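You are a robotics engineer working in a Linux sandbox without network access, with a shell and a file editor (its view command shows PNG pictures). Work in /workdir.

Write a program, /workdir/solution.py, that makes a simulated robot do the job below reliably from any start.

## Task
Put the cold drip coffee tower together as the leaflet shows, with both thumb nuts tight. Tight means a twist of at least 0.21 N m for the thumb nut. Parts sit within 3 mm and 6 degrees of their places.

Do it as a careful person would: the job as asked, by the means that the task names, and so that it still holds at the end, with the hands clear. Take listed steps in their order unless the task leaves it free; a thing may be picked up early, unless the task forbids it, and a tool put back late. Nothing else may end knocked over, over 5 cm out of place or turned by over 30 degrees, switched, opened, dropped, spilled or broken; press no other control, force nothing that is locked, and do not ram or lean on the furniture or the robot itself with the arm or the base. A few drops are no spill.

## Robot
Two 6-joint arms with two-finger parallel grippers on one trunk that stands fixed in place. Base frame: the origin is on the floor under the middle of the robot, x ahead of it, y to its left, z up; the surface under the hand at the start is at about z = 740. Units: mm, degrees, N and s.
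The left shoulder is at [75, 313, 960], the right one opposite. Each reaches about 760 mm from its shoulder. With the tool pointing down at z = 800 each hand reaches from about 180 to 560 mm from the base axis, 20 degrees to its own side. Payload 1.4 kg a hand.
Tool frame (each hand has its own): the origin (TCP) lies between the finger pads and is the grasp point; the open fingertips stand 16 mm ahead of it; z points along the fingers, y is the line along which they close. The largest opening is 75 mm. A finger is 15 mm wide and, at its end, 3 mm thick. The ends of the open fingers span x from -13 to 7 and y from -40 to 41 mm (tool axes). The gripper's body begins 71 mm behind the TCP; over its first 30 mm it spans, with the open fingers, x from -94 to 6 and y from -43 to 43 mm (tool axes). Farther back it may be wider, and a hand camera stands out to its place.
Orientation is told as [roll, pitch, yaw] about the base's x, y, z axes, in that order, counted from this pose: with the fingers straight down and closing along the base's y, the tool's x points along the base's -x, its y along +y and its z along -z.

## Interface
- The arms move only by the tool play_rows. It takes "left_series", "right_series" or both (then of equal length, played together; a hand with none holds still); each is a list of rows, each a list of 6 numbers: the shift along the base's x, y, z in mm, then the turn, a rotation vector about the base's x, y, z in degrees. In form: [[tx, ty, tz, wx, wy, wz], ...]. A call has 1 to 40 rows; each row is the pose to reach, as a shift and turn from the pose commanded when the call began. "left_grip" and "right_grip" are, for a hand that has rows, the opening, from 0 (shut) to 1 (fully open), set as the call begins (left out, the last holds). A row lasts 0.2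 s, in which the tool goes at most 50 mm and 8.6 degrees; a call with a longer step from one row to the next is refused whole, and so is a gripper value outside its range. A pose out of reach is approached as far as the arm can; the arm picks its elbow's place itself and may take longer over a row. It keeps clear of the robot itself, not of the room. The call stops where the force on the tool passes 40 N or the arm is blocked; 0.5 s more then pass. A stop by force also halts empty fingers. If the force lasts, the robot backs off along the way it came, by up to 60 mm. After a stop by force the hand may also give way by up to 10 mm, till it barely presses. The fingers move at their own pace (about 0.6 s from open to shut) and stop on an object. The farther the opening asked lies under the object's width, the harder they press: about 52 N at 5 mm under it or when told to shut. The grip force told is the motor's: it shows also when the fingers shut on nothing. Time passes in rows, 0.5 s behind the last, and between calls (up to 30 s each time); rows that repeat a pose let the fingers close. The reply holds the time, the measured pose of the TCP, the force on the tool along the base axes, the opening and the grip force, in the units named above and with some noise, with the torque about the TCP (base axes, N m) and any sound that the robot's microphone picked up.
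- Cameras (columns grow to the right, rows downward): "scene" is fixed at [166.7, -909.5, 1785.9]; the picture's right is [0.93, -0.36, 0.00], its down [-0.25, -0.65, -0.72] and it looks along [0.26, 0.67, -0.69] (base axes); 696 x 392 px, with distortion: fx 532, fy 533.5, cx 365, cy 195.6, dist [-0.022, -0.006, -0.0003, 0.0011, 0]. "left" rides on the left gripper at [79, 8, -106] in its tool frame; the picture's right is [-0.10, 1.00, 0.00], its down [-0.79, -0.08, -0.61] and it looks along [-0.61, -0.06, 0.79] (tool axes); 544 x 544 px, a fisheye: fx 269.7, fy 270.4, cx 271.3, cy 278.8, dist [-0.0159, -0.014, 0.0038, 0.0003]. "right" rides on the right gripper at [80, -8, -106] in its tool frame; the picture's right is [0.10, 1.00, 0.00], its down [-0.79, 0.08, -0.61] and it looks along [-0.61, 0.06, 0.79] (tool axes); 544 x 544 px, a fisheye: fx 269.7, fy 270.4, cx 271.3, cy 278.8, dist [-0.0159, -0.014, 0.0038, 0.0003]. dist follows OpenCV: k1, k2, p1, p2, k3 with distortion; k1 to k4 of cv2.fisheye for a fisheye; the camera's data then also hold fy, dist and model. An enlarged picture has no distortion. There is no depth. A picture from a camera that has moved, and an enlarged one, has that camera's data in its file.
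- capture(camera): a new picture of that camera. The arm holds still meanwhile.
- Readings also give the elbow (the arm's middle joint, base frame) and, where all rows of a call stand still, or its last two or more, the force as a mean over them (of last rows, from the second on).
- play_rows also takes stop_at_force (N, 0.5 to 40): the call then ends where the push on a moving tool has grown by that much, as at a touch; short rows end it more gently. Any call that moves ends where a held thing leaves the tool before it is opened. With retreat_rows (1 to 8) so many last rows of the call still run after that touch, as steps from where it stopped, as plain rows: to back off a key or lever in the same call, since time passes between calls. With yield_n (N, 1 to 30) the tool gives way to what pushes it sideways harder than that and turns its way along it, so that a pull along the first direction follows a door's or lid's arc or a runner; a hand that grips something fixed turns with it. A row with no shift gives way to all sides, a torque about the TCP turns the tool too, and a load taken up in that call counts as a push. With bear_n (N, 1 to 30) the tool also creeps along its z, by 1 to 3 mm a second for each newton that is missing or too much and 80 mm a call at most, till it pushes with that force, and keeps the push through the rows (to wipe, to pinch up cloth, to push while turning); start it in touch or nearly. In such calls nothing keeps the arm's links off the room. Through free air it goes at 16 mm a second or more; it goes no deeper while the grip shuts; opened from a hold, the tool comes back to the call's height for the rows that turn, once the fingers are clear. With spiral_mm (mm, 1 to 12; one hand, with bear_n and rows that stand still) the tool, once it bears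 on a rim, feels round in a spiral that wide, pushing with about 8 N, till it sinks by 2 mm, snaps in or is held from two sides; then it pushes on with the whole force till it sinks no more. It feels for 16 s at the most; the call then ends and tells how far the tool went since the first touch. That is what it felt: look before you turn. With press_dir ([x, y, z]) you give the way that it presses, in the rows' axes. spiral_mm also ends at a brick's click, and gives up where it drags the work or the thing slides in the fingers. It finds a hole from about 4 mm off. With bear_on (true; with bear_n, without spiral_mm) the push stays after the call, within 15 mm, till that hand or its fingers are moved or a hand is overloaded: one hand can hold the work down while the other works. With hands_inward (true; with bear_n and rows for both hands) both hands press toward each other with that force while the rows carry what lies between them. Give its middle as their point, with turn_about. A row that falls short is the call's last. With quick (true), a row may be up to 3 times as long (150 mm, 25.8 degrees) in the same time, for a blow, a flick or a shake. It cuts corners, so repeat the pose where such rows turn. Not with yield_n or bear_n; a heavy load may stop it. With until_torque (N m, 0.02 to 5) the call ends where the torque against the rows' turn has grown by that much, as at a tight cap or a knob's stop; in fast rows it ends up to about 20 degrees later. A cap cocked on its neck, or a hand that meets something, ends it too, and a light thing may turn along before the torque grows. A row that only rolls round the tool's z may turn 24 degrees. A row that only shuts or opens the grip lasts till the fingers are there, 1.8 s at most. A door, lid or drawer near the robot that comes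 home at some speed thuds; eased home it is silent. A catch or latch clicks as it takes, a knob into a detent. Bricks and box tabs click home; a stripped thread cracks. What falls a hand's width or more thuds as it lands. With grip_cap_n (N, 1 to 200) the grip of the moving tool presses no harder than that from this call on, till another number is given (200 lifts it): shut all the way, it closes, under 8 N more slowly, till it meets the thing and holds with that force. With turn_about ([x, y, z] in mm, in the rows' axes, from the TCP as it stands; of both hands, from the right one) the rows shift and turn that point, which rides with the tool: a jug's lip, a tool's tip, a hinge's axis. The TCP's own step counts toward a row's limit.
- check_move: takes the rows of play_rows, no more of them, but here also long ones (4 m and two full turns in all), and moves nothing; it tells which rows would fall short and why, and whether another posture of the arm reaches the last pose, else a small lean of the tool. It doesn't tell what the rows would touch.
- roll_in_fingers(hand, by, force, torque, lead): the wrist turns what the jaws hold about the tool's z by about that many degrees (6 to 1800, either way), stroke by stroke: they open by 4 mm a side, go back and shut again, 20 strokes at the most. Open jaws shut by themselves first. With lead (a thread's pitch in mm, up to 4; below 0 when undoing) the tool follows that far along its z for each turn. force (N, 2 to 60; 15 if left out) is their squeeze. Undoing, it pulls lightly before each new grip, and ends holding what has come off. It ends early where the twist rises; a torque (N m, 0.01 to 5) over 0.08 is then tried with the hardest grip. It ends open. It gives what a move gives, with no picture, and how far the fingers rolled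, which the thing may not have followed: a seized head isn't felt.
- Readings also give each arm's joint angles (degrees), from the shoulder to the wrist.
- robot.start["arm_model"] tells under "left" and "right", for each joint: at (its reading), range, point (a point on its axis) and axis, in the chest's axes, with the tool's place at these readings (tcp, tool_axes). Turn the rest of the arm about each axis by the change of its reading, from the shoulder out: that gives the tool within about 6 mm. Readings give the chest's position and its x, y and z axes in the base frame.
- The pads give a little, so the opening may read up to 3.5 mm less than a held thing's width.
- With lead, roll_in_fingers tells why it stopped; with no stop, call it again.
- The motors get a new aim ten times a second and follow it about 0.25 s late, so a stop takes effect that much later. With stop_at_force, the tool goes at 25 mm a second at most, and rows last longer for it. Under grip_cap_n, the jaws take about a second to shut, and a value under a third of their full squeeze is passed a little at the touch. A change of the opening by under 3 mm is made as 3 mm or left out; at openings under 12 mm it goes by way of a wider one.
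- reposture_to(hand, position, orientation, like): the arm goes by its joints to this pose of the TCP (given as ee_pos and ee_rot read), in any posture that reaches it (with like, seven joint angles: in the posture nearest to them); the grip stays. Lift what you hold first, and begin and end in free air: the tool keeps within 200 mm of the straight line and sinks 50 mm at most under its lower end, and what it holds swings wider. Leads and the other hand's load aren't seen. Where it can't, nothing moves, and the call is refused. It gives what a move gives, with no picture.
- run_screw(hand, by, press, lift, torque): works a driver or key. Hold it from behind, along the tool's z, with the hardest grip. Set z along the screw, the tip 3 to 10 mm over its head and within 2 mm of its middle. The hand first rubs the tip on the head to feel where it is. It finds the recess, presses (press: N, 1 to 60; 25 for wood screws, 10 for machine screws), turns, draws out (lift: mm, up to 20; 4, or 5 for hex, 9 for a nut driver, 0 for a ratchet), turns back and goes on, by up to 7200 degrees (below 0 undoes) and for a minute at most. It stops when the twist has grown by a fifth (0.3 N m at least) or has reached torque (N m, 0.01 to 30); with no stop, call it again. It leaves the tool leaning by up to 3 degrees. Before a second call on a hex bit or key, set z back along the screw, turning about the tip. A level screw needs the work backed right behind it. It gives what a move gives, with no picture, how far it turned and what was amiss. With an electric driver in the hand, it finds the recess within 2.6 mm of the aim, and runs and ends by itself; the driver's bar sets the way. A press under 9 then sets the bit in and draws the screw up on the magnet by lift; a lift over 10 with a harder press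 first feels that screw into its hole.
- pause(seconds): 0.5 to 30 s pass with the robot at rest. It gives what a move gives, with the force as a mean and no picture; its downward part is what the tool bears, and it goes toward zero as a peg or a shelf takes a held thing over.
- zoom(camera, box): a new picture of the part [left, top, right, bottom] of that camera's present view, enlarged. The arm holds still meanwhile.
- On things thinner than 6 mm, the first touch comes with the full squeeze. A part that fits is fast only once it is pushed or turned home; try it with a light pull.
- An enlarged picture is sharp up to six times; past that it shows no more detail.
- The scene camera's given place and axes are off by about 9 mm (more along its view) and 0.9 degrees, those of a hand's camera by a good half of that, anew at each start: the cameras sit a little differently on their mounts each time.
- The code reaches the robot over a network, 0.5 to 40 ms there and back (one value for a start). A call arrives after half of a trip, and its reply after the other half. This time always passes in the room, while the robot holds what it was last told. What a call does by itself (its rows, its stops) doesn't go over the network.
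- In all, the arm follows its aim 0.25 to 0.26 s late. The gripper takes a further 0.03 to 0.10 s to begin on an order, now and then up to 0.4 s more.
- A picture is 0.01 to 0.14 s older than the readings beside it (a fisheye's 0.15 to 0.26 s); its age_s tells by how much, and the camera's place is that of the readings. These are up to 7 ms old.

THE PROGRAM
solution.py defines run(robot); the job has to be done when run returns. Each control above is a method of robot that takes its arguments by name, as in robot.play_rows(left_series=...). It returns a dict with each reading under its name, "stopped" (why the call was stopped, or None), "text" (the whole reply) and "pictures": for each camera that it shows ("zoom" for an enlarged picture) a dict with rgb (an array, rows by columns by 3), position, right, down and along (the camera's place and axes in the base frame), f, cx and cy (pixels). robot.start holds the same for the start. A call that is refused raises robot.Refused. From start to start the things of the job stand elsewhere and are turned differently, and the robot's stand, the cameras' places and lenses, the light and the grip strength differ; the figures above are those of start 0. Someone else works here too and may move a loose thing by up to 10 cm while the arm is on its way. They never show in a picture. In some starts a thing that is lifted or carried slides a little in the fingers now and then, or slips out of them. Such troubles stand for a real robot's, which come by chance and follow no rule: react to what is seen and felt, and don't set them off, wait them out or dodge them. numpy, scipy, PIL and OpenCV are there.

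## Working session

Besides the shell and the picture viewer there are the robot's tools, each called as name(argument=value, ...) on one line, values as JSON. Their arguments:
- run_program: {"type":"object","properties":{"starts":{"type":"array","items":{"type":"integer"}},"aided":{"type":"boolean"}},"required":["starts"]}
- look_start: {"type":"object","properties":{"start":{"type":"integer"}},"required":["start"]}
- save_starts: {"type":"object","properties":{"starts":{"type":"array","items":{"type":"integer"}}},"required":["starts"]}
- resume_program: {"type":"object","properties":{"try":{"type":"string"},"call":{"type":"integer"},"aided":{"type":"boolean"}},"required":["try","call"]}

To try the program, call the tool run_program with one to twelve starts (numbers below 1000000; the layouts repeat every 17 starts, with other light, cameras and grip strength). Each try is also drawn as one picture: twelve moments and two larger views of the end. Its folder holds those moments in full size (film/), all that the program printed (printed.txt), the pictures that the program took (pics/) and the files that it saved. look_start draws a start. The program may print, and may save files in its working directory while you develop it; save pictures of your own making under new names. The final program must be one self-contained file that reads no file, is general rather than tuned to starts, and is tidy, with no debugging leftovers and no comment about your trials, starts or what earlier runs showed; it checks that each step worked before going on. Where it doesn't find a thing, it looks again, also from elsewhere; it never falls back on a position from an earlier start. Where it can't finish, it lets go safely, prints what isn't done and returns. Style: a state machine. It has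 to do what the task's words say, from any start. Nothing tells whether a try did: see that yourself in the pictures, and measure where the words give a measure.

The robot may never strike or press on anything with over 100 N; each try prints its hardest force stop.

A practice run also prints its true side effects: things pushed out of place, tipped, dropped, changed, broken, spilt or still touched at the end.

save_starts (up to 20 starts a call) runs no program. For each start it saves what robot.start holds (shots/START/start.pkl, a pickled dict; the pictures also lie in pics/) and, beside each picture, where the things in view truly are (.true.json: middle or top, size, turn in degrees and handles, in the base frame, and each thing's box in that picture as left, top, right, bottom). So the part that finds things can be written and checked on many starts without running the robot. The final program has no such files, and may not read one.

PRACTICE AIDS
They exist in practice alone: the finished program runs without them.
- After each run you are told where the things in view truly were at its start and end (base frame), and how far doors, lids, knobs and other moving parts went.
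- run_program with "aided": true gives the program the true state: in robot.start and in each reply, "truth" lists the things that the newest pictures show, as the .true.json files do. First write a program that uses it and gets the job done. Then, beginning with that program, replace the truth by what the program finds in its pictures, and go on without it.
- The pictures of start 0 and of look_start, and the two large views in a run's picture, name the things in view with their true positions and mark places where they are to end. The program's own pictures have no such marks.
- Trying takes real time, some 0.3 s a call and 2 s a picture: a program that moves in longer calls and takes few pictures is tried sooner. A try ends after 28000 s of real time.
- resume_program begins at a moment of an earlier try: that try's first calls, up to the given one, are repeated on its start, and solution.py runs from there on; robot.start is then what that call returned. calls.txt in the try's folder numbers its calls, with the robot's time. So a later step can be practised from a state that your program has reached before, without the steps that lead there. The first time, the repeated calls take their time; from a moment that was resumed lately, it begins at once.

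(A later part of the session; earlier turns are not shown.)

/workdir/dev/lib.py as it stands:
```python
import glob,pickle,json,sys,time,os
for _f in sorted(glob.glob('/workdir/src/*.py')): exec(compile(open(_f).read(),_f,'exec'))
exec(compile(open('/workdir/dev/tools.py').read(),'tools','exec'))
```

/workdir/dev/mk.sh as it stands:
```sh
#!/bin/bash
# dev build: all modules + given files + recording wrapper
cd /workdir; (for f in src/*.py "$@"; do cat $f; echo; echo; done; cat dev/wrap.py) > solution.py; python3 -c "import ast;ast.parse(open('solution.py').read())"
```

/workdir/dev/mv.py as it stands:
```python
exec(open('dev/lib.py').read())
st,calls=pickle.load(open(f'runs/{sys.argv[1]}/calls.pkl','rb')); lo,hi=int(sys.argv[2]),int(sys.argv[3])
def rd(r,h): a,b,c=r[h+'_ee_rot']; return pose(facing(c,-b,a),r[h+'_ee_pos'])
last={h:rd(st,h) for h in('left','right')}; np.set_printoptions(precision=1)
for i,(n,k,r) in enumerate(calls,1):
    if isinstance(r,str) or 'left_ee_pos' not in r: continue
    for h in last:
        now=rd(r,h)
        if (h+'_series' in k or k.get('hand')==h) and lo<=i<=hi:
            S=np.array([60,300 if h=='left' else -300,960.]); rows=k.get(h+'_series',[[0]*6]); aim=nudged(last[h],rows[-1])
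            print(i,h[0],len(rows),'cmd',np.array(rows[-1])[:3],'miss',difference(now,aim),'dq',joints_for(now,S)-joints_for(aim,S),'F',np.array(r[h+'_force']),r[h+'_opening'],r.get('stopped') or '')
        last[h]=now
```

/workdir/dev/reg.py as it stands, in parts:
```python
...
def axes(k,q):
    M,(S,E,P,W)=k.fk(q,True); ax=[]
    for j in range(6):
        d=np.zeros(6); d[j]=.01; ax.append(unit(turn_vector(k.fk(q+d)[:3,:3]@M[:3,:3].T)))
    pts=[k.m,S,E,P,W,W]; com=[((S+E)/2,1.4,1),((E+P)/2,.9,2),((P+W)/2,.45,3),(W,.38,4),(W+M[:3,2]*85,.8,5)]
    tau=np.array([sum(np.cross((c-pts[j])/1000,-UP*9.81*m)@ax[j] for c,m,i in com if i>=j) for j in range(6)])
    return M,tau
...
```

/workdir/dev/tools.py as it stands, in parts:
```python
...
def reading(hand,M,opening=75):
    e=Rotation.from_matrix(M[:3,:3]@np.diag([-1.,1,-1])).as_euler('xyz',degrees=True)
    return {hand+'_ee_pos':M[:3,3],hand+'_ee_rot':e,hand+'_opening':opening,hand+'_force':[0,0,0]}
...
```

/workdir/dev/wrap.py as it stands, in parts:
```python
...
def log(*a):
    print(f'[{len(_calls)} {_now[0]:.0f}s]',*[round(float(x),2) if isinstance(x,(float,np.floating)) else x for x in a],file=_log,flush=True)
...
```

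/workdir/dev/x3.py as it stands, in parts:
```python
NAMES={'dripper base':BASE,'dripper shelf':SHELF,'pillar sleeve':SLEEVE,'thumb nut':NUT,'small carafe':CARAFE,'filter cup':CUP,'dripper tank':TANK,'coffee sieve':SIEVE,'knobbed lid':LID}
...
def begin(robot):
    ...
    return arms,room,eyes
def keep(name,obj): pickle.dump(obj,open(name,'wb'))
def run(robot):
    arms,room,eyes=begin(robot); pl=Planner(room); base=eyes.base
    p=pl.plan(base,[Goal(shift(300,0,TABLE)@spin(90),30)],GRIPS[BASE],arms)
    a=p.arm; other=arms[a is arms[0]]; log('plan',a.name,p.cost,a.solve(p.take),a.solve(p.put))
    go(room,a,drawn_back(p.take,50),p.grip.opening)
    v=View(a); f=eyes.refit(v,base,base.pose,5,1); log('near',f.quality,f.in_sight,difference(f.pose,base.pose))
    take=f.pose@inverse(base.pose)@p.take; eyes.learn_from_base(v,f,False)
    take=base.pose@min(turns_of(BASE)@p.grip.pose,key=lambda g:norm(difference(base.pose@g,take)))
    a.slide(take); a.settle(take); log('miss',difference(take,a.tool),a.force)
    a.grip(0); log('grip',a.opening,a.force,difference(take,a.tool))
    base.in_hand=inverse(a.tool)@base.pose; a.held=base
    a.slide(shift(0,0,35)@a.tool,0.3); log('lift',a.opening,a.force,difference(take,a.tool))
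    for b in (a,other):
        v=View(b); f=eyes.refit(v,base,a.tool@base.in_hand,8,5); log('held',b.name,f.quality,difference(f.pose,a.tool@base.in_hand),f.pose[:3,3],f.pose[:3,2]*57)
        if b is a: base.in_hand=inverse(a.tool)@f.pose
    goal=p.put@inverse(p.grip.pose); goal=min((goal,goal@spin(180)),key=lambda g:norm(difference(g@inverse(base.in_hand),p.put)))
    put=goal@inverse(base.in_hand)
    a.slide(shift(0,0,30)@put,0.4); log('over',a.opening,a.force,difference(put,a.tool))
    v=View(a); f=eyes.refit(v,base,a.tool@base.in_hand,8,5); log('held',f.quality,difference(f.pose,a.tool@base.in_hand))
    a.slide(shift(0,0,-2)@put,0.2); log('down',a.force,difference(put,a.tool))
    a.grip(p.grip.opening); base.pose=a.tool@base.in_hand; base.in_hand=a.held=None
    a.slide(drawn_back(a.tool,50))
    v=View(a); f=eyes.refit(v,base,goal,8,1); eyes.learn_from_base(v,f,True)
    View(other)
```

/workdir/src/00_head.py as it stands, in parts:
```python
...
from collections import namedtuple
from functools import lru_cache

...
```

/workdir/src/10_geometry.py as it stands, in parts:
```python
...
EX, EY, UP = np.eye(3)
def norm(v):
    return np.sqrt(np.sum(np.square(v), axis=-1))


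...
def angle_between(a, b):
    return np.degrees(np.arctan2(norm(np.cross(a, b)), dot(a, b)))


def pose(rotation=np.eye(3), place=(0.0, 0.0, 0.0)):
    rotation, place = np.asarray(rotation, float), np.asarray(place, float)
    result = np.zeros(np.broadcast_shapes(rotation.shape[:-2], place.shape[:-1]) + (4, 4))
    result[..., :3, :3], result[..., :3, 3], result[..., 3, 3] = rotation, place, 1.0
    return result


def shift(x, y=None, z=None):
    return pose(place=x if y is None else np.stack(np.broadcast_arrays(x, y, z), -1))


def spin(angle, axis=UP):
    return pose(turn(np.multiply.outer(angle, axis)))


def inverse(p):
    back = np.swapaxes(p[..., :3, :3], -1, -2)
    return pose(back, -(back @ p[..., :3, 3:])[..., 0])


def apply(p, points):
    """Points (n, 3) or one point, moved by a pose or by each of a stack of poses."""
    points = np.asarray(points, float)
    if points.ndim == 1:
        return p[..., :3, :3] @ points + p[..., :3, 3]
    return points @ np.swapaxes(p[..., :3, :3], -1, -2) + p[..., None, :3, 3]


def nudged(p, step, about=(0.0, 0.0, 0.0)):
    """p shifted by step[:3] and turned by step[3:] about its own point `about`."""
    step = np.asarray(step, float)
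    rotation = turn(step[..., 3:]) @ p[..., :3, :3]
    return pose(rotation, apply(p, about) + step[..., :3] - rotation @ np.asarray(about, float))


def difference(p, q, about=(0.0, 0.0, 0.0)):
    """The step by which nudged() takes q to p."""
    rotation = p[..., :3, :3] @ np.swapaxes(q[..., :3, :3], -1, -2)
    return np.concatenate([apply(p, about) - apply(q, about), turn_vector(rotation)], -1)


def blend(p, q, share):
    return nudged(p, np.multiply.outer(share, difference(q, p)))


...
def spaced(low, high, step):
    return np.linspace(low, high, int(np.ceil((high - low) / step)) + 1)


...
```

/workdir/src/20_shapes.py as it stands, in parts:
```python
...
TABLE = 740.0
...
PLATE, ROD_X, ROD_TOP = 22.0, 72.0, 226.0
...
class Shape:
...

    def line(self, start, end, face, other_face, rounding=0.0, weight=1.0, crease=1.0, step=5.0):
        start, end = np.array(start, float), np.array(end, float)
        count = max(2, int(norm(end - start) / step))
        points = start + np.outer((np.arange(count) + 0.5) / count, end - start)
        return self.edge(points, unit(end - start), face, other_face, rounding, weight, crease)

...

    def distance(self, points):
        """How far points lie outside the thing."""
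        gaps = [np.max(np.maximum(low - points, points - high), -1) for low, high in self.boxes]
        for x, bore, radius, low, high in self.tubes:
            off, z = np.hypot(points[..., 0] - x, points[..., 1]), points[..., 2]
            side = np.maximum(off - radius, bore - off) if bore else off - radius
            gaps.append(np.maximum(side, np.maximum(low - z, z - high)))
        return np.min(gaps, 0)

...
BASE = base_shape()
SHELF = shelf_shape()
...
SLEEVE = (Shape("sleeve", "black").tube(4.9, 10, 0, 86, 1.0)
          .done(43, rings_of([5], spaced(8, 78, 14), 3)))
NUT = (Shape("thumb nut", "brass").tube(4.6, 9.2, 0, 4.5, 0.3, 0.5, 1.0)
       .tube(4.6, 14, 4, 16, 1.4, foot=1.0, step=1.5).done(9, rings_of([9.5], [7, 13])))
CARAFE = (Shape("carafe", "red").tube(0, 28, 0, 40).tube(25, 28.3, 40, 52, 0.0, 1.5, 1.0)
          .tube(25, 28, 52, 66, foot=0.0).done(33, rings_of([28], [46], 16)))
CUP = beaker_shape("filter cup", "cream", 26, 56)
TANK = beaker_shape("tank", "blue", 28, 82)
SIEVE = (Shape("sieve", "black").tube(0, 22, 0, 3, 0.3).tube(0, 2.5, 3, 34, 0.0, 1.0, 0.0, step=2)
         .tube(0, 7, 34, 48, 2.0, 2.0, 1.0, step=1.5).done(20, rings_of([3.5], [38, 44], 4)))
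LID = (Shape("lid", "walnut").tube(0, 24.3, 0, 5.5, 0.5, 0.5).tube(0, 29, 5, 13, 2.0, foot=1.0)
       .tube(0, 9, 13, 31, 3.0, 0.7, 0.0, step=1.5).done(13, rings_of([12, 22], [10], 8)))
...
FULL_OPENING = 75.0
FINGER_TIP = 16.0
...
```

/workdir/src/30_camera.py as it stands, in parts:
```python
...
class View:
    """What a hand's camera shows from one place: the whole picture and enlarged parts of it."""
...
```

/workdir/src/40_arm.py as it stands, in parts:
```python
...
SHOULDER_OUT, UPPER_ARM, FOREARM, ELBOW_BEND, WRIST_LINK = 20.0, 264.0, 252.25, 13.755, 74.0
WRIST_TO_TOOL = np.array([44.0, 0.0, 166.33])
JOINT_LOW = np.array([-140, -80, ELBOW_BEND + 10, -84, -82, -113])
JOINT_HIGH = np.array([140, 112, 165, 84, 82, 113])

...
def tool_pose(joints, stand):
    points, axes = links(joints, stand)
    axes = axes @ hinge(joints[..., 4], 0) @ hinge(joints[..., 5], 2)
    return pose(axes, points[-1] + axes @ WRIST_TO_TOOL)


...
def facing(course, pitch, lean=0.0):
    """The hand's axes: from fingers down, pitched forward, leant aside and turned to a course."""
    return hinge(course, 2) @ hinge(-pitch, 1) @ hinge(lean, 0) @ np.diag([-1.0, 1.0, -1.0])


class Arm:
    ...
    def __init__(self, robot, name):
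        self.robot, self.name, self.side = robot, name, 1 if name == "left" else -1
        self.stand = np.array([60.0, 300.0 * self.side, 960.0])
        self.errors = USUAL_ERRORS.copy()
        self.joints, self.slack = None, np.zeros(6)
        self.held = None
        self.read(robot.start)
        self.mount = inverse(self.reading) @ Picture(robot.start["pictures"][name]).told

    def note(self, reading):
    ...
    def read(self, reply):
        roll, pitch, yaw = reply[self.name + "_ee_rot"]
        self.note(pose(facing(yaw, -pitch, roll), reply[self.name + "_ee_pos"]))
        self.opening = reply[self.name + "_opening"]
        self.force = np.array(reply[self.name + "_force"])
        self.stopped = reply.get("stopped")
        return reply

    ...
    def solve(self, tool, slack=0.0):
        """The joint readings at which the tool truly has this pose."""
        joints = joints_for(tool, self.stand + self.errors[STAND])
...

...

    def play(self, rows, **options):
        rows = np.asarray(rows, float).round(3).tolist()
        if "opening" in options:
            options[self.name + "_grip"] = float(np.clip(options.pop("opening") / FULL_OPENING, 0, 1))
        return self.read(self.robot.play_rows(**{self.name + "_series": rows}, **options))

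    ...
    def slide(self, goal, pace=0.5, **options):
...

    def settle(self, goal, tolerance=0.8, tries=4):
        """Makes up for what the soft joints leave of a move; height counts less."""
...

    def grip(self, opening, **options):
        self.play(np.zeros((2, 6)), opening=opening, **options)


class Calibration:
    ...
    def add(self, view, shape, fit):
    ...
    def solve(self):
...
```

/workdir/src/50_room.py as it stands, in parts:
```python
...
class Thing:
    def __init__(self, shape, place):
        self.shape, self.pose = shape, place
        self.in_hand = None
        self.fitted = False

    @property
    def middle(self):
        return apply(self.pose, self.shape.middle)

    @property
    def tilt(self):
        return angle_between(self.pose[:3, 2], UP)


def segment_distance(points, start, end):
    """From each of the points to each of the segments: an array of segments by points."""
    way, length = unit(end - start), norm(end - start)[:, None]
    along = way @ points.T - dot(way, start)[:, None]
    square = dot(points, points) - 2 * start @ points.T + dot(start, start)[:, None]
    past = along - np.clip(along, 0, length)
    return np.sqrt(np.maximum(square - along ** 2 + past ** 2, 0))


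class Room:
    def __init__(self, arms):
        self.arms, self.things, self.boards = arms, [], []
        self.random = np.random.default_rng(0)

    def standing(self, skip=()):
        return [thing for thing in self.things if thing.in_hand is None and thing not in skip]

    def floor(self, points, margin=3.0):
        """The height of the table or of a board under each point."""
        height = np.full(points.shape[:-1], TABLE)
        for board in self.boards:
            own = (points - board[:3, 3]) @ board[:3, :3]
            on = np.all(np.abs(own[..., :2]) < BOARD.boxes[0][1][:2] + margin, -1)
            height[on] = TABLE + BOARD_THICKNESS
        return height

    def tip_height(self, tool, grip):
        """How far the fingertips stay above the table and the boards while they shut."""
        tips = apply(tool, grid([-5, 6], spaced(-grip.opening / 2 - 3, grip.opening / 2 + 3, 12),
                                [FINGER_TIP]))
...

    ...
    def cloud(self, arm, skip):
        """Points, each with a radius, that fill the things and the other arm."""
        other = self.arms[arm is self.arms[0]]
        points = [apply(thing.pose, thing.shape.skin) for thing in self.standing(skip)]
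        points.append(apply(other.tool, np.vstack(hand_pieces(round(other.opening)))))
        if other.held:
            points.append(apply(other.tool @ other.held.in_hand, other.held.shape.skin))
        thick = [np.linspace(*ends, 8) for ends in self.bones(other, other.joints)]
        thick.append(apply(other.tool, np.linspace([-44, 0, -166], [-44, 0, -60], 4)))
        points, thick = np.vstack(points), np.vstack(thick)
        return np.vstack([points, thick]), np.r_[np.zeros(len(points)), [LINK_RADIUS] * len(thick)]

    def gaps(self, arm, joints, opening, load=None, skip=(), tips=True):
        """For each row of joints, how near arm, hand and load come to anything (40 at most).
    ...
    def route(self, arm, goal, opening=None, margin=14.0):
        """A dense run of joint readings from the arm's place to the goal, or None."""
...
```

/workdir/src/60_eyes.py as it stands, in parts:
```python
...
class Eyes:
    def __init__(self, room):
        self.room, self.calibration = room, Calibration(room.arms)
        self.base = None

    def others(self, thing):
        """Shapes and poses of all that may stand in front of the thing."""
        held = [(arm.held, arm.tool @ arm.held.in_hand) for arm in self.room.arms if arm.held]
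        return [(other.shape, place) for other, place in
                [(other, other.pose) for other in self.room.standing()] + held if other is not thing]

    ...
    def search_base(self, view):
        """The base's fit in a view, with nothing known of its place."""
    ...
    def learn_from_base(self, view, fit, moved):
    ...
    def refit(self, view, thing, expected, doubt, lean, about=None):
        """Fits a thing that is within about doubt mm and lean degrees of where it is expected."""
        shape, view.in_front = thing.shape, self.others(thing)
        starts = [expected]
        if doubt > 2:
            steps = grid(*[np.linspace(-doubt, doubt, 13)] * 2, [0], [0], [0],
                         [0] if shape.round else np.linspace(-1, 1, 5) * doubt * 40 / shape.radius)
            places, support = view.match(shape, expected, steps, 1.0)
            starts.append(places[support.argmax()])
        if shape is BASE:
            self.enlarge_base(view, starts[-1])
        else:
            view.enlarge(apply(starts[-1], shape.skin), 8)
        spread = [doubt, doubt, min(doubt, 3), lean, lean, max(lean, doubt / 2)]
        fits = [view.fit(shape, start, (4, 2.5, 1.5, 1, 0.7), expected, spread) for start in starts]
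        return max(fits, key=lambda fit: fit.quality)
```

```bash
cd /workdir; python3 - <<'E'
p='src/40_arm.py'; s=open(p).read()
s=s.replace("JOINT_LOW = np.array([-140, -80, ELBOW_BEND + 10, -84, -82, -113])\nJOINT_HIGH = np.array([140, 112, 165, 84, 82, 113])",
"JOINT_LOW = np.array([-140, -80, ELBOW_BEND + 10, -86, -84, -114])\nJOINT_HIGH = np.array([140, 112, 168, 87, 84, 114])")
s=s.replace('''        self.read(robot.start)
''','''        self.read(robot.start)
        self.aim = self.reading
''')
a=s.index("    def play(self, rows"); b=s.index("    def line(self")
s=s[:a]+'''    @property
    def lag(self):
        """How far the command lies beyond the tool: the soft joints' answer to a load or a touch."""
        return difference(self.aim, self.reading)

    def play(self, aims, opening=None, **options):
        """Commands these poses, one a row. Tells whether the call ran to its end."""
        if opening is not None:
            options[self.name + "_grip"] = float(np.clip(opening / FULL_OPENING, 0, 1))
        for first in range(0, len(aims), 40):
            rows = difference(aims[first:first + 40], self.aim).round(3)
            self.read(self.robot.play_rows(**{self.name + "_series": rows.tolist()}, **options))
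            self.aim = self.reading if self.stopped else nudged(self.aim, rows[-1])
            if self.stopped:
                return False
        return True

    def follow(self, path, pace=1.0, lag=None, **options):
        """Goes through a dense run of joint readings, keeping the lag or changing it to lag."""
        path = np.vstack([self.joints, path])
        poses = tool_pose(path, self.stand)
        lags = np.hstack([np.tile(self.lag[:3], (len(path), 1)),
                          poses[:, :3, :3] @ (self.lag[3:] @ self.reading[:3, :3])])
        if lag is not None:
            lags += np.linspace(0, 1, len(path))[:, None] * (lag - lags)
        poses = nudged(poses, lags)
        steps = difference(poses[1:], poses[:-1])
        cost = np.max([norm(steps[:, :3]) / 42, norm(steps[:, 3:]) / 7.5,
                       np.abs(np.diff(path, axis=0)).max(1) / 9], 0)
        done = np.r_[0, np.cumsum(cost + 1e-6)] / pace
        count = int(done[-1] + 3) if done[-1] > 0.5 else 1
        speed = np.minimum(np.minimum(np.arange(count) + 1, count - np.arange(count)), 3)
        times = np.r_[np.cumsum(speed), speed.sum()] * done[-1] / speed.sum()
        at = np.interp(times, done, np.arange(len(path)))
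        before = np.minimum(at.astype(int), len(path) - 2)
        return self.play(nudged(poses[before], steps[before] * (at - before)[:, None]), **options)

'''+s[b:]
s=s.replace('''        self.play(np.zeros((2, 6)), opening=opening, **options)''','''        self.play(np.array([self.aim] * 2), opening, **options)''')
open(p,'w').write(s)

p='src/20_shapes.py'; s=open(p).read()
s=s.replace('''    def distance(self, points):''','''    def joined(self, other, offset):
        """This shape with another one fixed on it."""
        shape = copy(self)
        shape.edges = np.vstack([self.edges, other.edges + np.r_[offset, np.zeros(12)]])
        shape.skin = np.vstack([self.skin, other.skin + offset])
        shape.boxes = self.boxes + [(low + offset, high + offset) for low, high in other.boxes]
        shape.tubes = self.tubes + [tuple(np.add(tube, [offset[0], 0, 0, offset[2], offset[2]]))
                                    for tube in other.tubes]
        return shape

    def distance(self, points):''')
open(p,'w').write(s)
p='src/00_head.py'; s=open(p).read()
s=s.replace("from functools","from copy import copy\nfrom functools")
open(p,'w').write(s)
E
cat > src/55_grips.py <<'E'
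# ----------------------------------------------------------------------------------------------
# Grips, and choosing one that suits both the place where a thing is and where it is to go.
# ----------------------------------------------------------------------------------------------

Grip = namedtuple("Grip", "pose width opening depth cost")
Plan = namedtuple("Plan", "cost arm grip take put goal")
Goal = namedtuple("Goal", "pose lift")


def grip_at(shape, point, course, pitch, width, cost, ahead=10.0, spare=22.0):
    """A grip with the shape's point between the pads, so far ahead of the tool's origin.

    Its depth is how far the hand has to draw back for the fingers to be clear of the thing.
    """
    tool = pose(facing(course, pitch), point) @ shift(0, 0, -ahead)
    x, y, z = apply(inverse(tool), shape.skin).T
    between = (x > -25) & (x < 10) & (np.abs(y) < width / 2 + 1)
    return Grip(tool, width, min(width + spare, FULL_OPENING), FINGER_TIP - z[between].min() + 6,
                cost)


def grips_across(shape, height, width, pitches, best, ahead=10.0):
    return [grip_at(shape, UP * height, 0, pitch, width, abs(pitch - best) / 30, ahead)
            for pitch in pitches]


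GRIPS = {
    BASE: [grip_at(BASE, [ROD_X, 0, 110], side + off, pitch, 8, abs(off) / 15 + pitch / 30, 0, 30)
           for side in (90, -90) for off in (-30, -15, 0, 15, 30) for pitch in (70, 80)],
    SLEEVE: grips_across(SLEEVE, 68, 20, range(0, 81, 8), 56, 3),
    CARAFE: grips_across(CARAFE, 46, 56, range(0, 71, 10), 30, 5),
    CUP: grips_across(CUP, 41, 52, range(-20, 141, 10), 35, 5),
    TANK: grips_across(TANK, 56, 56, range(-20, 141, 10), 45, 5),
    SIEVE: grips_across(SIEVE, 42, 14, range(0, 61, 10), 30, 9),
    LID: grips_across(LID, 24, 18, range(0, 71, 10), 45),
    NUT: grips_across(NUT, 10, 28, range(0, 166, 15), 15),
    SHELF: [grip_at(SHELF, [-43, 0, 8], 0, pitch, 56, abs(pitch - 6) / 10) for pitch in (0, 6, 12)],
}


def turns_of(shape):
    """The turns that leave a shape as it is."""
    return spin(np.arange(0, 360, 10 if shape.round else 180))


def strain(joints):
    """Grows as the joints come near the ends of their ranges."""
    room = np.minimum(joints - JOINT_LOW, JOINT_HIGH - joints)
    crooked = (joints[..., 4] / 70) ** 2 + (joints[..., 5] / 130) ** 2
    return np.where(room.min(-1) > 1, (6 / (room.clip(0) + 3)).sum(-1) + crooked, np.inf)


def drawn_back(tool, distance):
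    return tool @ shift(0, 0, -np.asarray(distance, float))


def raised(place, height):
    return shift(0, 0, np.asarray(height, float)) @ place


class Planner:
    def __init__(self, room):
        self.room = room

    def way_to(self, arm, thing, grip, goal):
        """The cheapest pose of the hand for a grip on the thing at a place, and its cost."""
        room, tools = self.room, goal.pose @ turns_of(thing.shape) @ grip.pose
        ways = np.stack([drawn_back(tools, grip.depth * share) for share in (0, 0.5, 1)]
                        + [raised(tools, goal.lift * share) for share in (0.33, 0.66, 1)], 1)
        joints = arm.solve(ways)
        costs = strain(joints).max(1)
        best = np.inf, None
        for i in np.argsort(costs):
            if costs[i] + 1 >= best[0]:
                break
            gap = min(room.gaps(arm, joints[i, :3], grip.opening, skip=[thing], tips=False).min(),
                      room.gaps(arm, joints[i, 3:], grip.width, skip=[thing], tips=False).min(),
                      3 * room.tip_height(tools[i], grip) + 4, 12)
            if gap > 2 and costs[i] + 12 / gap < best[0]:
                best = costs[i] + 12 / gap, tools[i]
        return best

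    def plan(self, thing, goals, grips, arms):
        """The best way to bring the thing to one of the goals in one grip, or None."""
        best = None
        for arm in arms:
            for grip in sorted(grips, key=lambda grip: grip.cost):
                if best and grip.cost + 3 > best.cost:
                    break
                taking, take = self.way_to(arm, thing, grip, Goal(thing.pose, 40))
                for goal in goals if take is not None else []:
                    putting, put = self.way_to(arm, thing, grip, goal)
                    cost = grip.cost + taking + putting
                    if put is not None and (best is None or cost < best.cost):
                        best = Plan(cost, arm, grip, take, put, goal)
        return best
E
cat > src/70_hands.py <<'E'
# ----------------------------------------------------------------------------------------------
# Handling: taking a thing, lining it up over its place, and letting it down.
# ----------------------------------------------------------------------------------------------

class Setback(Exception):
    """Something has not gone as planned, and the job has to take stock."""


def nearest_turn(shape, place, like):
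    """The same place for the shape, turned about its axis to lie as near to `like` as can be."""
    own = place[:3, :3].T @ like[:3, :3]
    angle = np.degrees(np.arctan2(own[1, 0] - own[0, 1], own[0, 0] + own[1, 1]))
    return place @ spin(angle if shape.round else 180 * round(angle / 180))


def pushing(depth):
    """The lag with which the hand bears down lightly."""
    return np.array([0, 0, -depth, 0, 0, 0.0])


class Hands:
    def __init__(self, room, eyes):
        self.room, self.eyes = room, eyes

    def go(self, arm, tool, opening=None):
        path = self.room.route(arm, arm.solve(tool), opening)
        if path is None:
            raise Setback("no free way")
        if not arm.follow(path, opening=opening):
            raise Setback("stopped on the way")

    def park(self, arm):
        tool = pose(facing(0, 20), [370, 330 * arm.side, 1020])
        if norm(difference(tool, arm.tool)) > 20:
            self.go(arm, tool, FULL_OPENING)

    def take(self, thing, plan):
        arm, grip, shape = plan.arm, plan.grip, thing.shape
        self.park(self.room.other(arm))
        self.go(arm, drawn_back(plan.take, grip.depth + 10), grip.opening)
        fit = self.eyes.refit(View(arm), thing, thing.pose, 12, 4)
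        log('take', shape.name, arm.name, 'pitch', angle_between(grip.pose[:3, 2], -UP), fit.quality, fit.in_sight,
            difference(fit.pose, thing.pose, shape.middle), arm.solve(plan.take))
        take = nearest_turn(shape, fit.pose, thing.pose) @ inverse(thing.pose) @ plan.take
        thing.pose = nearest_turn(shape, fit.pose, thing.pose)
        arm.settle(drawn_back(take, grip.depth), 2.5)
        arm.slide(take, 0.3)
        arm.settle(take, 1.2)
        arm.aim = arm.reading
        before = arm.tool
        arm.grip(0)
        log('gripped', arm.opening, difference(take, before), difference(arm.tool, before))
        if not -4.5 < arm.opening - grip.width < 2:
            raise Setback("missed")
        thing.in_hand, arm.held = inverse(arm.tool) @ thing.pose, thing
        arm.slide(raised(arm.tool, 45), 0.3)
        self.look_at_held(View(arm), 4, 5)

    def look_at_held(self, view, doubt, lean):
        arm = view.arm
        thing = arm.held
        fit = self.eyes.refit(view, thing, view.tool @ thing.in_hand, doubt, lean)
        log('held', fit.quality, fit.in_sight, difference(fit.pose, view.tool @ thing.in_hand), 'lag', arm.lag, arm.opening)
        thing.in_hand = inverse(view.tool) @ fit.pose
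        return fit

    def tool_for(self, arm, place):
        """The pose of the hand that brings what it holds to the place."""
        thing = arm.held
        return nearest_turn(thing.shape, place, arm.tool @ thing.in_hand) @ inverse(thing.in_hand)

    def let_go(self, arm, grip):
        thing = arm.held
        arm.grip(grip.opening)
        thing.pose, thing.in_hand, arm.held = arm.tool @ thing.in_hand, None, None
        arm.slide(drawn_back(arm.tool, grip.depth), 0.4, lag=pushing(0))

    def carry_base(self, plan):
        arm, base = plan.arm, self.eyes.base
        self.take(base, plan)
        start, goal = raised(base.pose, 45), raised(nearest_turn(BASE, plan.goal.pose, plan.put @ inverse(plan.grip.pose)), 45)
        for share in (0, 0.33, 0.66, 1):
            tool = blend(start, goal, share) @ inverse(base.in_hand)
            arm.slide(tool, 0.4)
            log('carry', difference(tool, arm.tool), arm.lag)
            arm.settle(tool, 6)
        self.look_at_held(View(arm), 6, 4)
        arm.slide(self.tool_for(arm, plan.goal.pose), 0.15, lag=pushing(0))
        log('down', difference(self.tool_for(arm, plan.goal.pose), arm.tool), arm.lag)
        self.let_go(arm, plan.grip)

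    def line_up(self, arm, support, offset, height):
        """Holds the thing so high over its place, which is given in the support's axes."""
        for round_ in range(4):
            view = View(arm)
            self.look_at_held(view, 1.5, 1.5)
            fit = self.eyes.refit(view, support, support.pose, 6 if round_ == 0 else 1.5, 0.4)
            log('support', fit.quality, fit.in_sight, difference(fit.pose, support.pose, offset + UP * height))
            support.pose = fit.pose
            place = fit.pose @ shift(offset)
            miss = difference(self.tool_for(arm, place @ shift(UP * height)), arm.tool, arm.held.in_hand[:3, 3])
            log('line up', miss)
            if norm(miss[:2]) < 0.6 and norm(miss[3:]) < 1 and abs(miss[2]) < 3:
                break
            self.hold_at(arm, place @ shift(UP * height))
        return place

    def hold_at(self, arm, place):
        """Brings the underside of the held thing to the place, as exactly as the arm can."""
        for _ in range(5):
            tool = self.tool_for(arm, place)
            miss = difference(tool, arm.tool, arm.held.in_hand[:3, 3])
            log('  hold', miss)
            if norm(miss * [1, 1, 0.15, 0.4, 0.4, 0.6]) < 0.55:
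                break
            arm.slide(tool, 0.3)

    def height_over(self, arm, place):
        return apply(inverse(place), apply(arm.tool, arm.held.in_hand[:3, 3]))

    def lower(self, arm, place, entry):
        arm.slide(self.tool_for(arm, place @ shift(UP * (entry - 9))), 0.1)
        log('entered', self.height_over(arm, place), entry, arm.lag, arm.force)
        if self.height_over(arm, place)[2] > entry - 3.5:
            raise Setback("on the rim")
        for height in spaced(0, max(entry - 9, 0), 50)[-2::-1]:
            arm.slide(self.tool_for(arm, place @ shift(UP * height)), 0.2)
            log('lower', height, self.height_over(arm, place), arm.lag, arm.force)
        arm.slide(self.tool_for(arm, place), 0.2, lag=pushing(3))
        log('seated', self.height_over(arm, place), arm.lag, arm.force)
E
python3 - <<'E'
p='/workdir/src/50_room.py'; s=open(p).read()
s=s.replace('''    def standing(self''','''    def other(self, arm):
        return self.arms[arm is self.arms[0]]

    def standing(self''').replace("other = self.arms[arm is self.arms[0]]\n","other = self.other(arm)\n")
open(p,'w').write(s)
p='/workdir/src/60_eyes.py'; s=open(p).read()
s=s.replace('''        self.base = None

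''','''        self.base, self.frame = None, BASE

''',1)
s=s.replace('''        return [(other.shape, place) for other, place in
                [(other, other.pose) for other in self.room.standing()] + held if other is not thing]''','''        standing = [(other, other.pose) for other in self.room.standing()
                    if not (thing is self.base and other.fitted and other.shape in (SLEEVE, SHELF))]
        return [(other.shape, place) for other, place in standing + held if other is not thing]''')
s=s.replace('''        shape, view.in_front = thing.shape, self.others(thing)''','''        shape, view.in_front = self.frame if thing is self.base else thing.shape, self.others(thing)''').replace("        if shape is BASE:\n            self.enl","        if thing is self.base:\n            self.enl")
open(p,'w').write(s)
s=open('/workdir/dev/x3.py').read()
s=s[:s.index("def keep(")]+'''
def keep(name,obj):
    for a in obj[0]: r,a.robot=a.robot,None
    class P(pickle.Pickler):
        def persistent_id(s,o): return o.name if isinstance(o,Shape) and any(o is x for x in NAMES.values()) else ('T',type(o).__name__) if False else None
    def flat(o): return o
    import io; f=io.BytesIO(); 
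    for a in obj[0]: a.robot=r
STEPS=[(CARAFE,None,0,22,7.4),(SLEEVE,None,72,22,204),(SLEEVE,None,-72,22,204),(SHELF,None,0,108,118),(CUP,SHELF,0,-8,20),(SIEVE,CUP,0,24,32),(SLEEVE,None,72,120,106),(SLEEVE,None,-72,120,106)]
def run(robot):
    arms,room,eyes=begin(robot); pl=Planner(room); base=eyes.base; hands=Hands(room,eyes)
    tb=[t for t in robot.start['truth'] if t['name']=='dripper base'][0]; off=shift(*(base.pose[:2,3]-tb['centre'][:2]),0)
    for t in room.things:
        if t is not base: t.pose=off@t.pose
    room.boards=[off@b for b in room.boards]
    p=pl.plan(base,[Goal(shift(315,0,TABLE)@spin(90),45)],GRIPS[BASE],arms)
    hands.carry_base(p)
    hands.park(p.arm)
    for i,a in enumerate(arms):
        hands.go(a,pose(facing(-35*a.side,30),[290,150*a.side,1040])); v=View(a); f=eyes.search_base(v); eyes.learn_from_base(v,f,i==0); hands.park(a)
    done={None:base}
    for S,on,x,z,entry in STEPS:
        sup=done[on]; offset=np.array([x,0,z],float); goal=Goal(sup.pose@shift(offset),entry+7)
        plans=[(pl.plan(t,[goal],GRIPS[S],arms),t) for t in room.things if t.shape is S and not t.fitted]
        p,t=min((pt for pt in plans if pt[0]),key=lambda pt:pt[0].cost)
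        log('=====',S.name,p.cost,p.arm.solve(p.put))
        hands.take(t,p); a=p.arm
        hover=raised(nearest_turn(S,goal.pose,p.put@inverse(t.in_hand)),entry+7)@inverse(t.in_hand)
        hands.go(a,raised(hover,5))
        place=hands.line_up(a,sup,offset,entry+6)
        hands.lower(a,place,entry)
        hands.let_go(a,p.grip); t.pose=nearest_turn(S,place,t.pose)
        v=View(a); f=eyes.refit(v,t,t.pose,3,2); log('check',f.quality,f.in_sight,difference(f.pose,t.pose))
        t.fitted=True; done[S]=t
        if S in (SLEEVE,SHELF): eyes.frame=eyes.frame.joined(S,offset)
'''
open('/workdir/dev/x3.py','w').write(s)
E
dev/mk.sh dev/x3.py
```

```text
(no output)
```

run_program(starts=[0], aided=true)

```text
start 0: the program ran to its end; ended at 74 s after 63 calls; force stops 0; side effects: none; picture: runs/010_start0/film.png
truly, at the start (base frame, mm): dripper base middle [457.0, -9.0, 853.0], turned 156.0 degrees; pillar sleeve middle [468.0, 311.0, 791.0], turned -89.0 degrees; pillar sleeve middle [451.0, -326.0, 791.0], turned -88.0 degrees; dripper shelf middle [708.0, 332.0, 753.0], turned 107.0 degrees; pillar sleeve middle [469.0, 241.0, 791.0], turned -89.0 degrees; pillar sleeve middle [449.0, -256.0, 791.0], turned -88.0 degrees; dripper shelf middle [569.0, 243.0, 754.0], turned -90.0 degrees; small carafe middle [560.0, -350.0, 781.0], turned -39.0 degrees; filter cup middle [541.0, -180.0, 776.0], turned -85.0 degrees; coffee sieve middle [589.0, -251.0, 772.0], turned -88.0 degrees; dripper tank middle [665.0, -161.0, 789.0], turned -121.0 degrees; knobbed lid middle [506.0, -262.0, 763.0], turned 4.0 degrees; thumb nut middle [447.0, 177.0, 756.0], turned 152.0 degrees; thumb nut middle [650.0, -234.0, 756.0], turned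 -11.0 degrees; dripper cup board middle [549.0, -253.0, 753.0], turned -88.0 degrees
truly, at the end (base frame, mm): dripper base middle [521.0, 80.0, 860.0], turned -171.0 degrees; pillar sleeve middle [468.0, 311.0, 791.0], turned -89.0 degrees; pillar sleeve middle [451.0, -326.0, 791.0], turned -88.0 degrees; dripper shelf middle [708.0, 332.0, 753.0], turned 107.0 degrees; pillar sleeve middle [469.0, 241.0, 791.0], turned -89.0 degrees; pillar sleeve middle [449.0, -256.0, 791.0], turned -88.0 degrees; dripper shelf middle [573.0, 250.0, 754.0], turned -90.0 degrees; small carafe middle [560.0, -350.0, 781.0], turned -39.0 degrees; filter cup middle [541.0, -180.0, 776.0], turned -85.0 degrees; coffee sieve middle [589.0, -251.0, 772.0], turned -88.0 degrees; dripper tank middle [665.0, -161.0, 789.0], turned -121.0 degrees; knobbed lid middle [506.0, -262.0, 763.0], turned 4.0 degrees; thumb nut middle [447.0, 177.0, 756.0], turned 152.0 degrees; thumb nut middle [650.0, -234.0, 756.0], turned -11.0 degrees; dripper frame board middle [569.0, 243.0, 753.0], turned -89.0 degrees
Traceback (most recent call last):
  File "solution.py", line 1533, in run
    try: _run(_Recorder(robot))
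         ~~~~^^^^^^^^^^^^^^^^^^
  File "solution.py", line 1488, in run
    hands.park(p.arm)
    ~~~~~~~~~~^^^^^^^
  File "solution.py", line 1346, in park
    self.go(arm, tool, FULL_OPENING)
    ~~~~~~~^^^^^^^^^^^^^^^^^^^^^^^^^
  File "solution.py", line 1339, in go
    raise Setback("no free way")
<run_path>.Setback: no free way
```

```bash
cd /workdir; sed -n '11,40p' runs/010_start0/log.txt | grep -v '^ ' | cut -c1-200; python3 dev/mv.py 010_start0 27 70
```

```text
[31 26s] take base right pitch 80.0 0.63 0.83 [-2.   4.4 -0.4  1.1  0.2 -0.1] [ 35.4  33.6 143.2 -79.6 -28.9  -4.7]
[34 30s] gripped 7.3 [-0.3  0.1 -0.6 -0.3  0.4  0.1] [-1.  -0.6 -1.8 -0.3  0.4  0.1]
[39 32s] held 0.4 0.7 [ 1.   1.  -0.4 -1.1 -0.8 -1.8] lag [ 4.3 10.3 39.3  5.2 -5.8  1.5] 7.3
[40 34s] carry [ 9.8  3.6 24.1  2.  -6.7  0.5] [ 12.8  13.2  64.1   7.5 -12.4   1.5]
[43 41s] carry [-2.4 -0.3  0.5  8.3  6.2 -2.8] [ 13.6   8.7  83.9  10.  -13.3  -1.1]
[45 45s] carry [-20.2  -0.6 -59.8  -1.8  12.7   3.4] [-7.  11.4 19.4  3.4 -2.1  2.3]
[50 52s] carry [-29.3  -3.3 -49.5  -8.3   7.1 -20.6] [ -78.8  -23.2 -241.7  -31.    35.1  -11. ]
[58 55s] held 0.34 0.72 [ 7.  -2.8 -0.1  0.1 -0.1  0.1] lag [-194.7  -18.5 -459.2  -34.    85.6  -91.1] 8.1
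[61 71s] down [-117.9  -23.9 -163.3   -7.    21.4  -80.9] [-118.   -15.3 -169.    -2.3   27.9  -79.4]
[63 74s] Traceback (most recent call last):
<run_path>.Setback: no free way

27 r 19 cmd [ -14.7  318.6 -151.7] miss [ 1.6 -0.2  2.5  0.2  0.3 -0. ] dq [-0.3 -0.6 -0.3  0.8 -0.3  0.4] F [0.6 0.2 1.2] 38.0 
32 r 4 cmd [-0.7 13.  -4.1] miss [-1.8 -0.   0.2 -0.1 -0.4  0.3] dq [ 0.1 -0.   0.3 -0.4 -0.2 -0.3] F [ 0.1 -0.7  0.9] 38.0 
33 r 6 cmd [13.9 27.6 -4.4] miss [ 0.2 -0.1  0.7  0.3 -0.4 -0.1] dq [ 0.   0.3  0.1 -0.9  0.2  0.1] F [-0.7 -1.4  0.7] 38.0 
34 r 2 cmd [0. 0. 0.] miss [-0.4 -1.  -1.9 -0.3  0.4 -0. ] dq [-0.1 -0.   0.1  0.4 -0.1  0. ] F [-0.5 -0.8 -0.5] 7.3 
35 r 8 cmd [-0.5 -0.3 44.9] miss [ -3.8  -9.5 -37.   -5.    5.4  -1.4] dq [-0.2  2.1  0.2  5.3  1.4 -0.8] F [ 2.1  1.4 -6.4] 7.3 
40 r 6 cmd [ 4.2  3.2 38.4] miss [ -8.6  -2.7 -25.3  -1.9   6.8  -0.3] dq [0.2 1.5 0.2 3.5 0.2 2.6] F [ -0.4  -0.5 -11. ] 7.3 
41 r 5 cmd [ 8.7  2.9 24.9] miss [ -4.5   2.4 -12.5  -0.6   4.2   1.3] dq [-0.1  1.3 -1.   2.4 -1.5  2. ] F [  0.2   0.6 -11.4] 7.3 
42 r 5 cmd [ 4.1 -2.2 12.4] miss [ 1.2  1.5 -6.5 -0.6  1.1  0.6] dq [-0.2  1.1 -1.   1.2 -0.8  0. ] F [ 1.6  0.2 -8.8] 7.3 
43 r 15 cmd [-33.8  25.5   8.5] miss [ 2.5  0.6 -0.8 -8.4 -6.3  2.1] dq [  0.6  -1.   -1.2   4.   -0.5 -10.3] F [ 0.2  0.3 -8.9] 7.3 
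44 r 6 cmd [-1.  -1.8  1. ] miss [ 2.2  0.6  5.2 -1.  -1.8 -2.8] dq [ 1.6 -0.4 -0.7  0.6  4.5 -1.7] F [  1.7   0.5 -10.4] 7.3 
45 r 12 cmd [-27.4  20.2  -7.7] miss [ 18.4  -3.4  59.3   1.9 -12.2  -4.2] dq [ -0.3   0.5  -2.  -15.7   3.9 -15.2] F [ 3.4 -2.7 -4.9] 6.0 
46 r 7 cmd [-18.4   3.2 -59.7] miss [11.8  4.4 56.2  5.8 -7.3 -2. ] dq [-0.2 -2.4 -1.7 -8.5  2.  -6.3] F [ 4.2 -1.8  7.5] 6.2 
47 r 6 cmd [-11.8  -4.3 -55.9] miss [10.5 10.1 50.7  8.6 -5.3 -1.5] dq [-0.2 -1.6 -2.1 -7.7  1.3 -2.2] F [ 0.4 -6.3 15.6] 7.8 
48 r 6 cmd [-10.5 -10.1 -50.7] miss [10.3 10.6 49.9  8.9 -5.  -1.6] dq [-0.2 -1.5 -2.2 -7.6  1.5 -1.7] F [-0.6 -9.7 18.7] 7.8 
49 r 6 cmd [-10.3 -10.6 -49.9] miss [10.4 10.7 49.8  9.  -5.  -1.6] dq [-0.2 -1.4 -2.2 -7.8  1.5 -1.7] F [ -2.1 -10.2  20.1] 8.1 
50 r 15 cmd [-28.9   1.1 -54.3] miss [28.8 -1.2 54.3  7.6 -8.8 20.1] dq [ -8.7  -6.   15.2 -39.2 -27.4 -22.5] F [ -0.9 -10.   18.3] 8.1 
51 r 13 cmd [-28.8   1.2 -54.3] miss [28.8 -1.2 54.3  7.6 -8.8 20.1] dq [ -8.7  -6.   15.2 -39.2 -27.4 -22.5] F [-1.1 -8.9 18.8] 8.1 
52 r 13 cmd [-28.8   1.2 -54.3] miss [28.8 -1.2 54.3  7.6 -8.8 20.1] dq [ -8.7  -6.   15.2 -39.2 -27.4 -22.5] F [-1.8 -8.7 19. ] 8.1 
53 r 13 cmd [-28.8   1.2 -54.3] miss [28.8 -1.2 54.3  7.6 -8.8 20.1] dq [ -8.7  -6.   15.2 -39.2 -27.4 -22.5] F [-1.4 -9.3 17.5] 8.1 
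54 r 13 cmd [-28.8   1.2 -54.3] miss [28.8 -1.2 54.3  7.6 -8.8 20.1] dq [ -8.7  -6.   15.2 -39.2 -27.4 -22.5] F [-0.7 -9.  18.3] 8.1 
59 r 40 cmd [ 64.7  10.2 146.4] miss [ -47.3   -0.1 -131.7  -20.1   11.6    2.8] dq [ 4.3 -0.  13.4 10.3 -0.5 -5.3] F [-4.2 -1.2 -1.7] 6.0 
60 r 40 cmd [ 67.   10.5 149.9] miss [ -21.8   -6.3 -134.8  -11.3   25.5  -19.3] dq [  6.8  -7.   27.4  15.5  25.4 -10.6] F [-1.6 -1.4 -7.4] 5.7 
61 r 19 cmd [28.4  4.8 63.4] miss [ -7.    3.5 -23.6   0.4   9.2  -4.3] dq [ 2.   0.   5.1 -1.4  7.8  4.8] F [-4.4 -2.  -6.3] 5.7 
62 r 2 cmd [0. 0. 0.] miss [ -3.7  -5.7  75.6   9.  -17.1  -1.3] dq [ -0.1  -2.6  -2.3 -11.4   0.   -3.9] F [-0.7 -0.6 -0.7] 37.7 
63 r 34 cmd [112.7 -18.4 233.6] miss [-105.6   16.1 -202.8    5.4   44.4  -72.1] dq [   5.6  -30.5   93.3 -273.7  -19.2 -124. ] F [-2.4 -1.3  0.5] 37.7 
```

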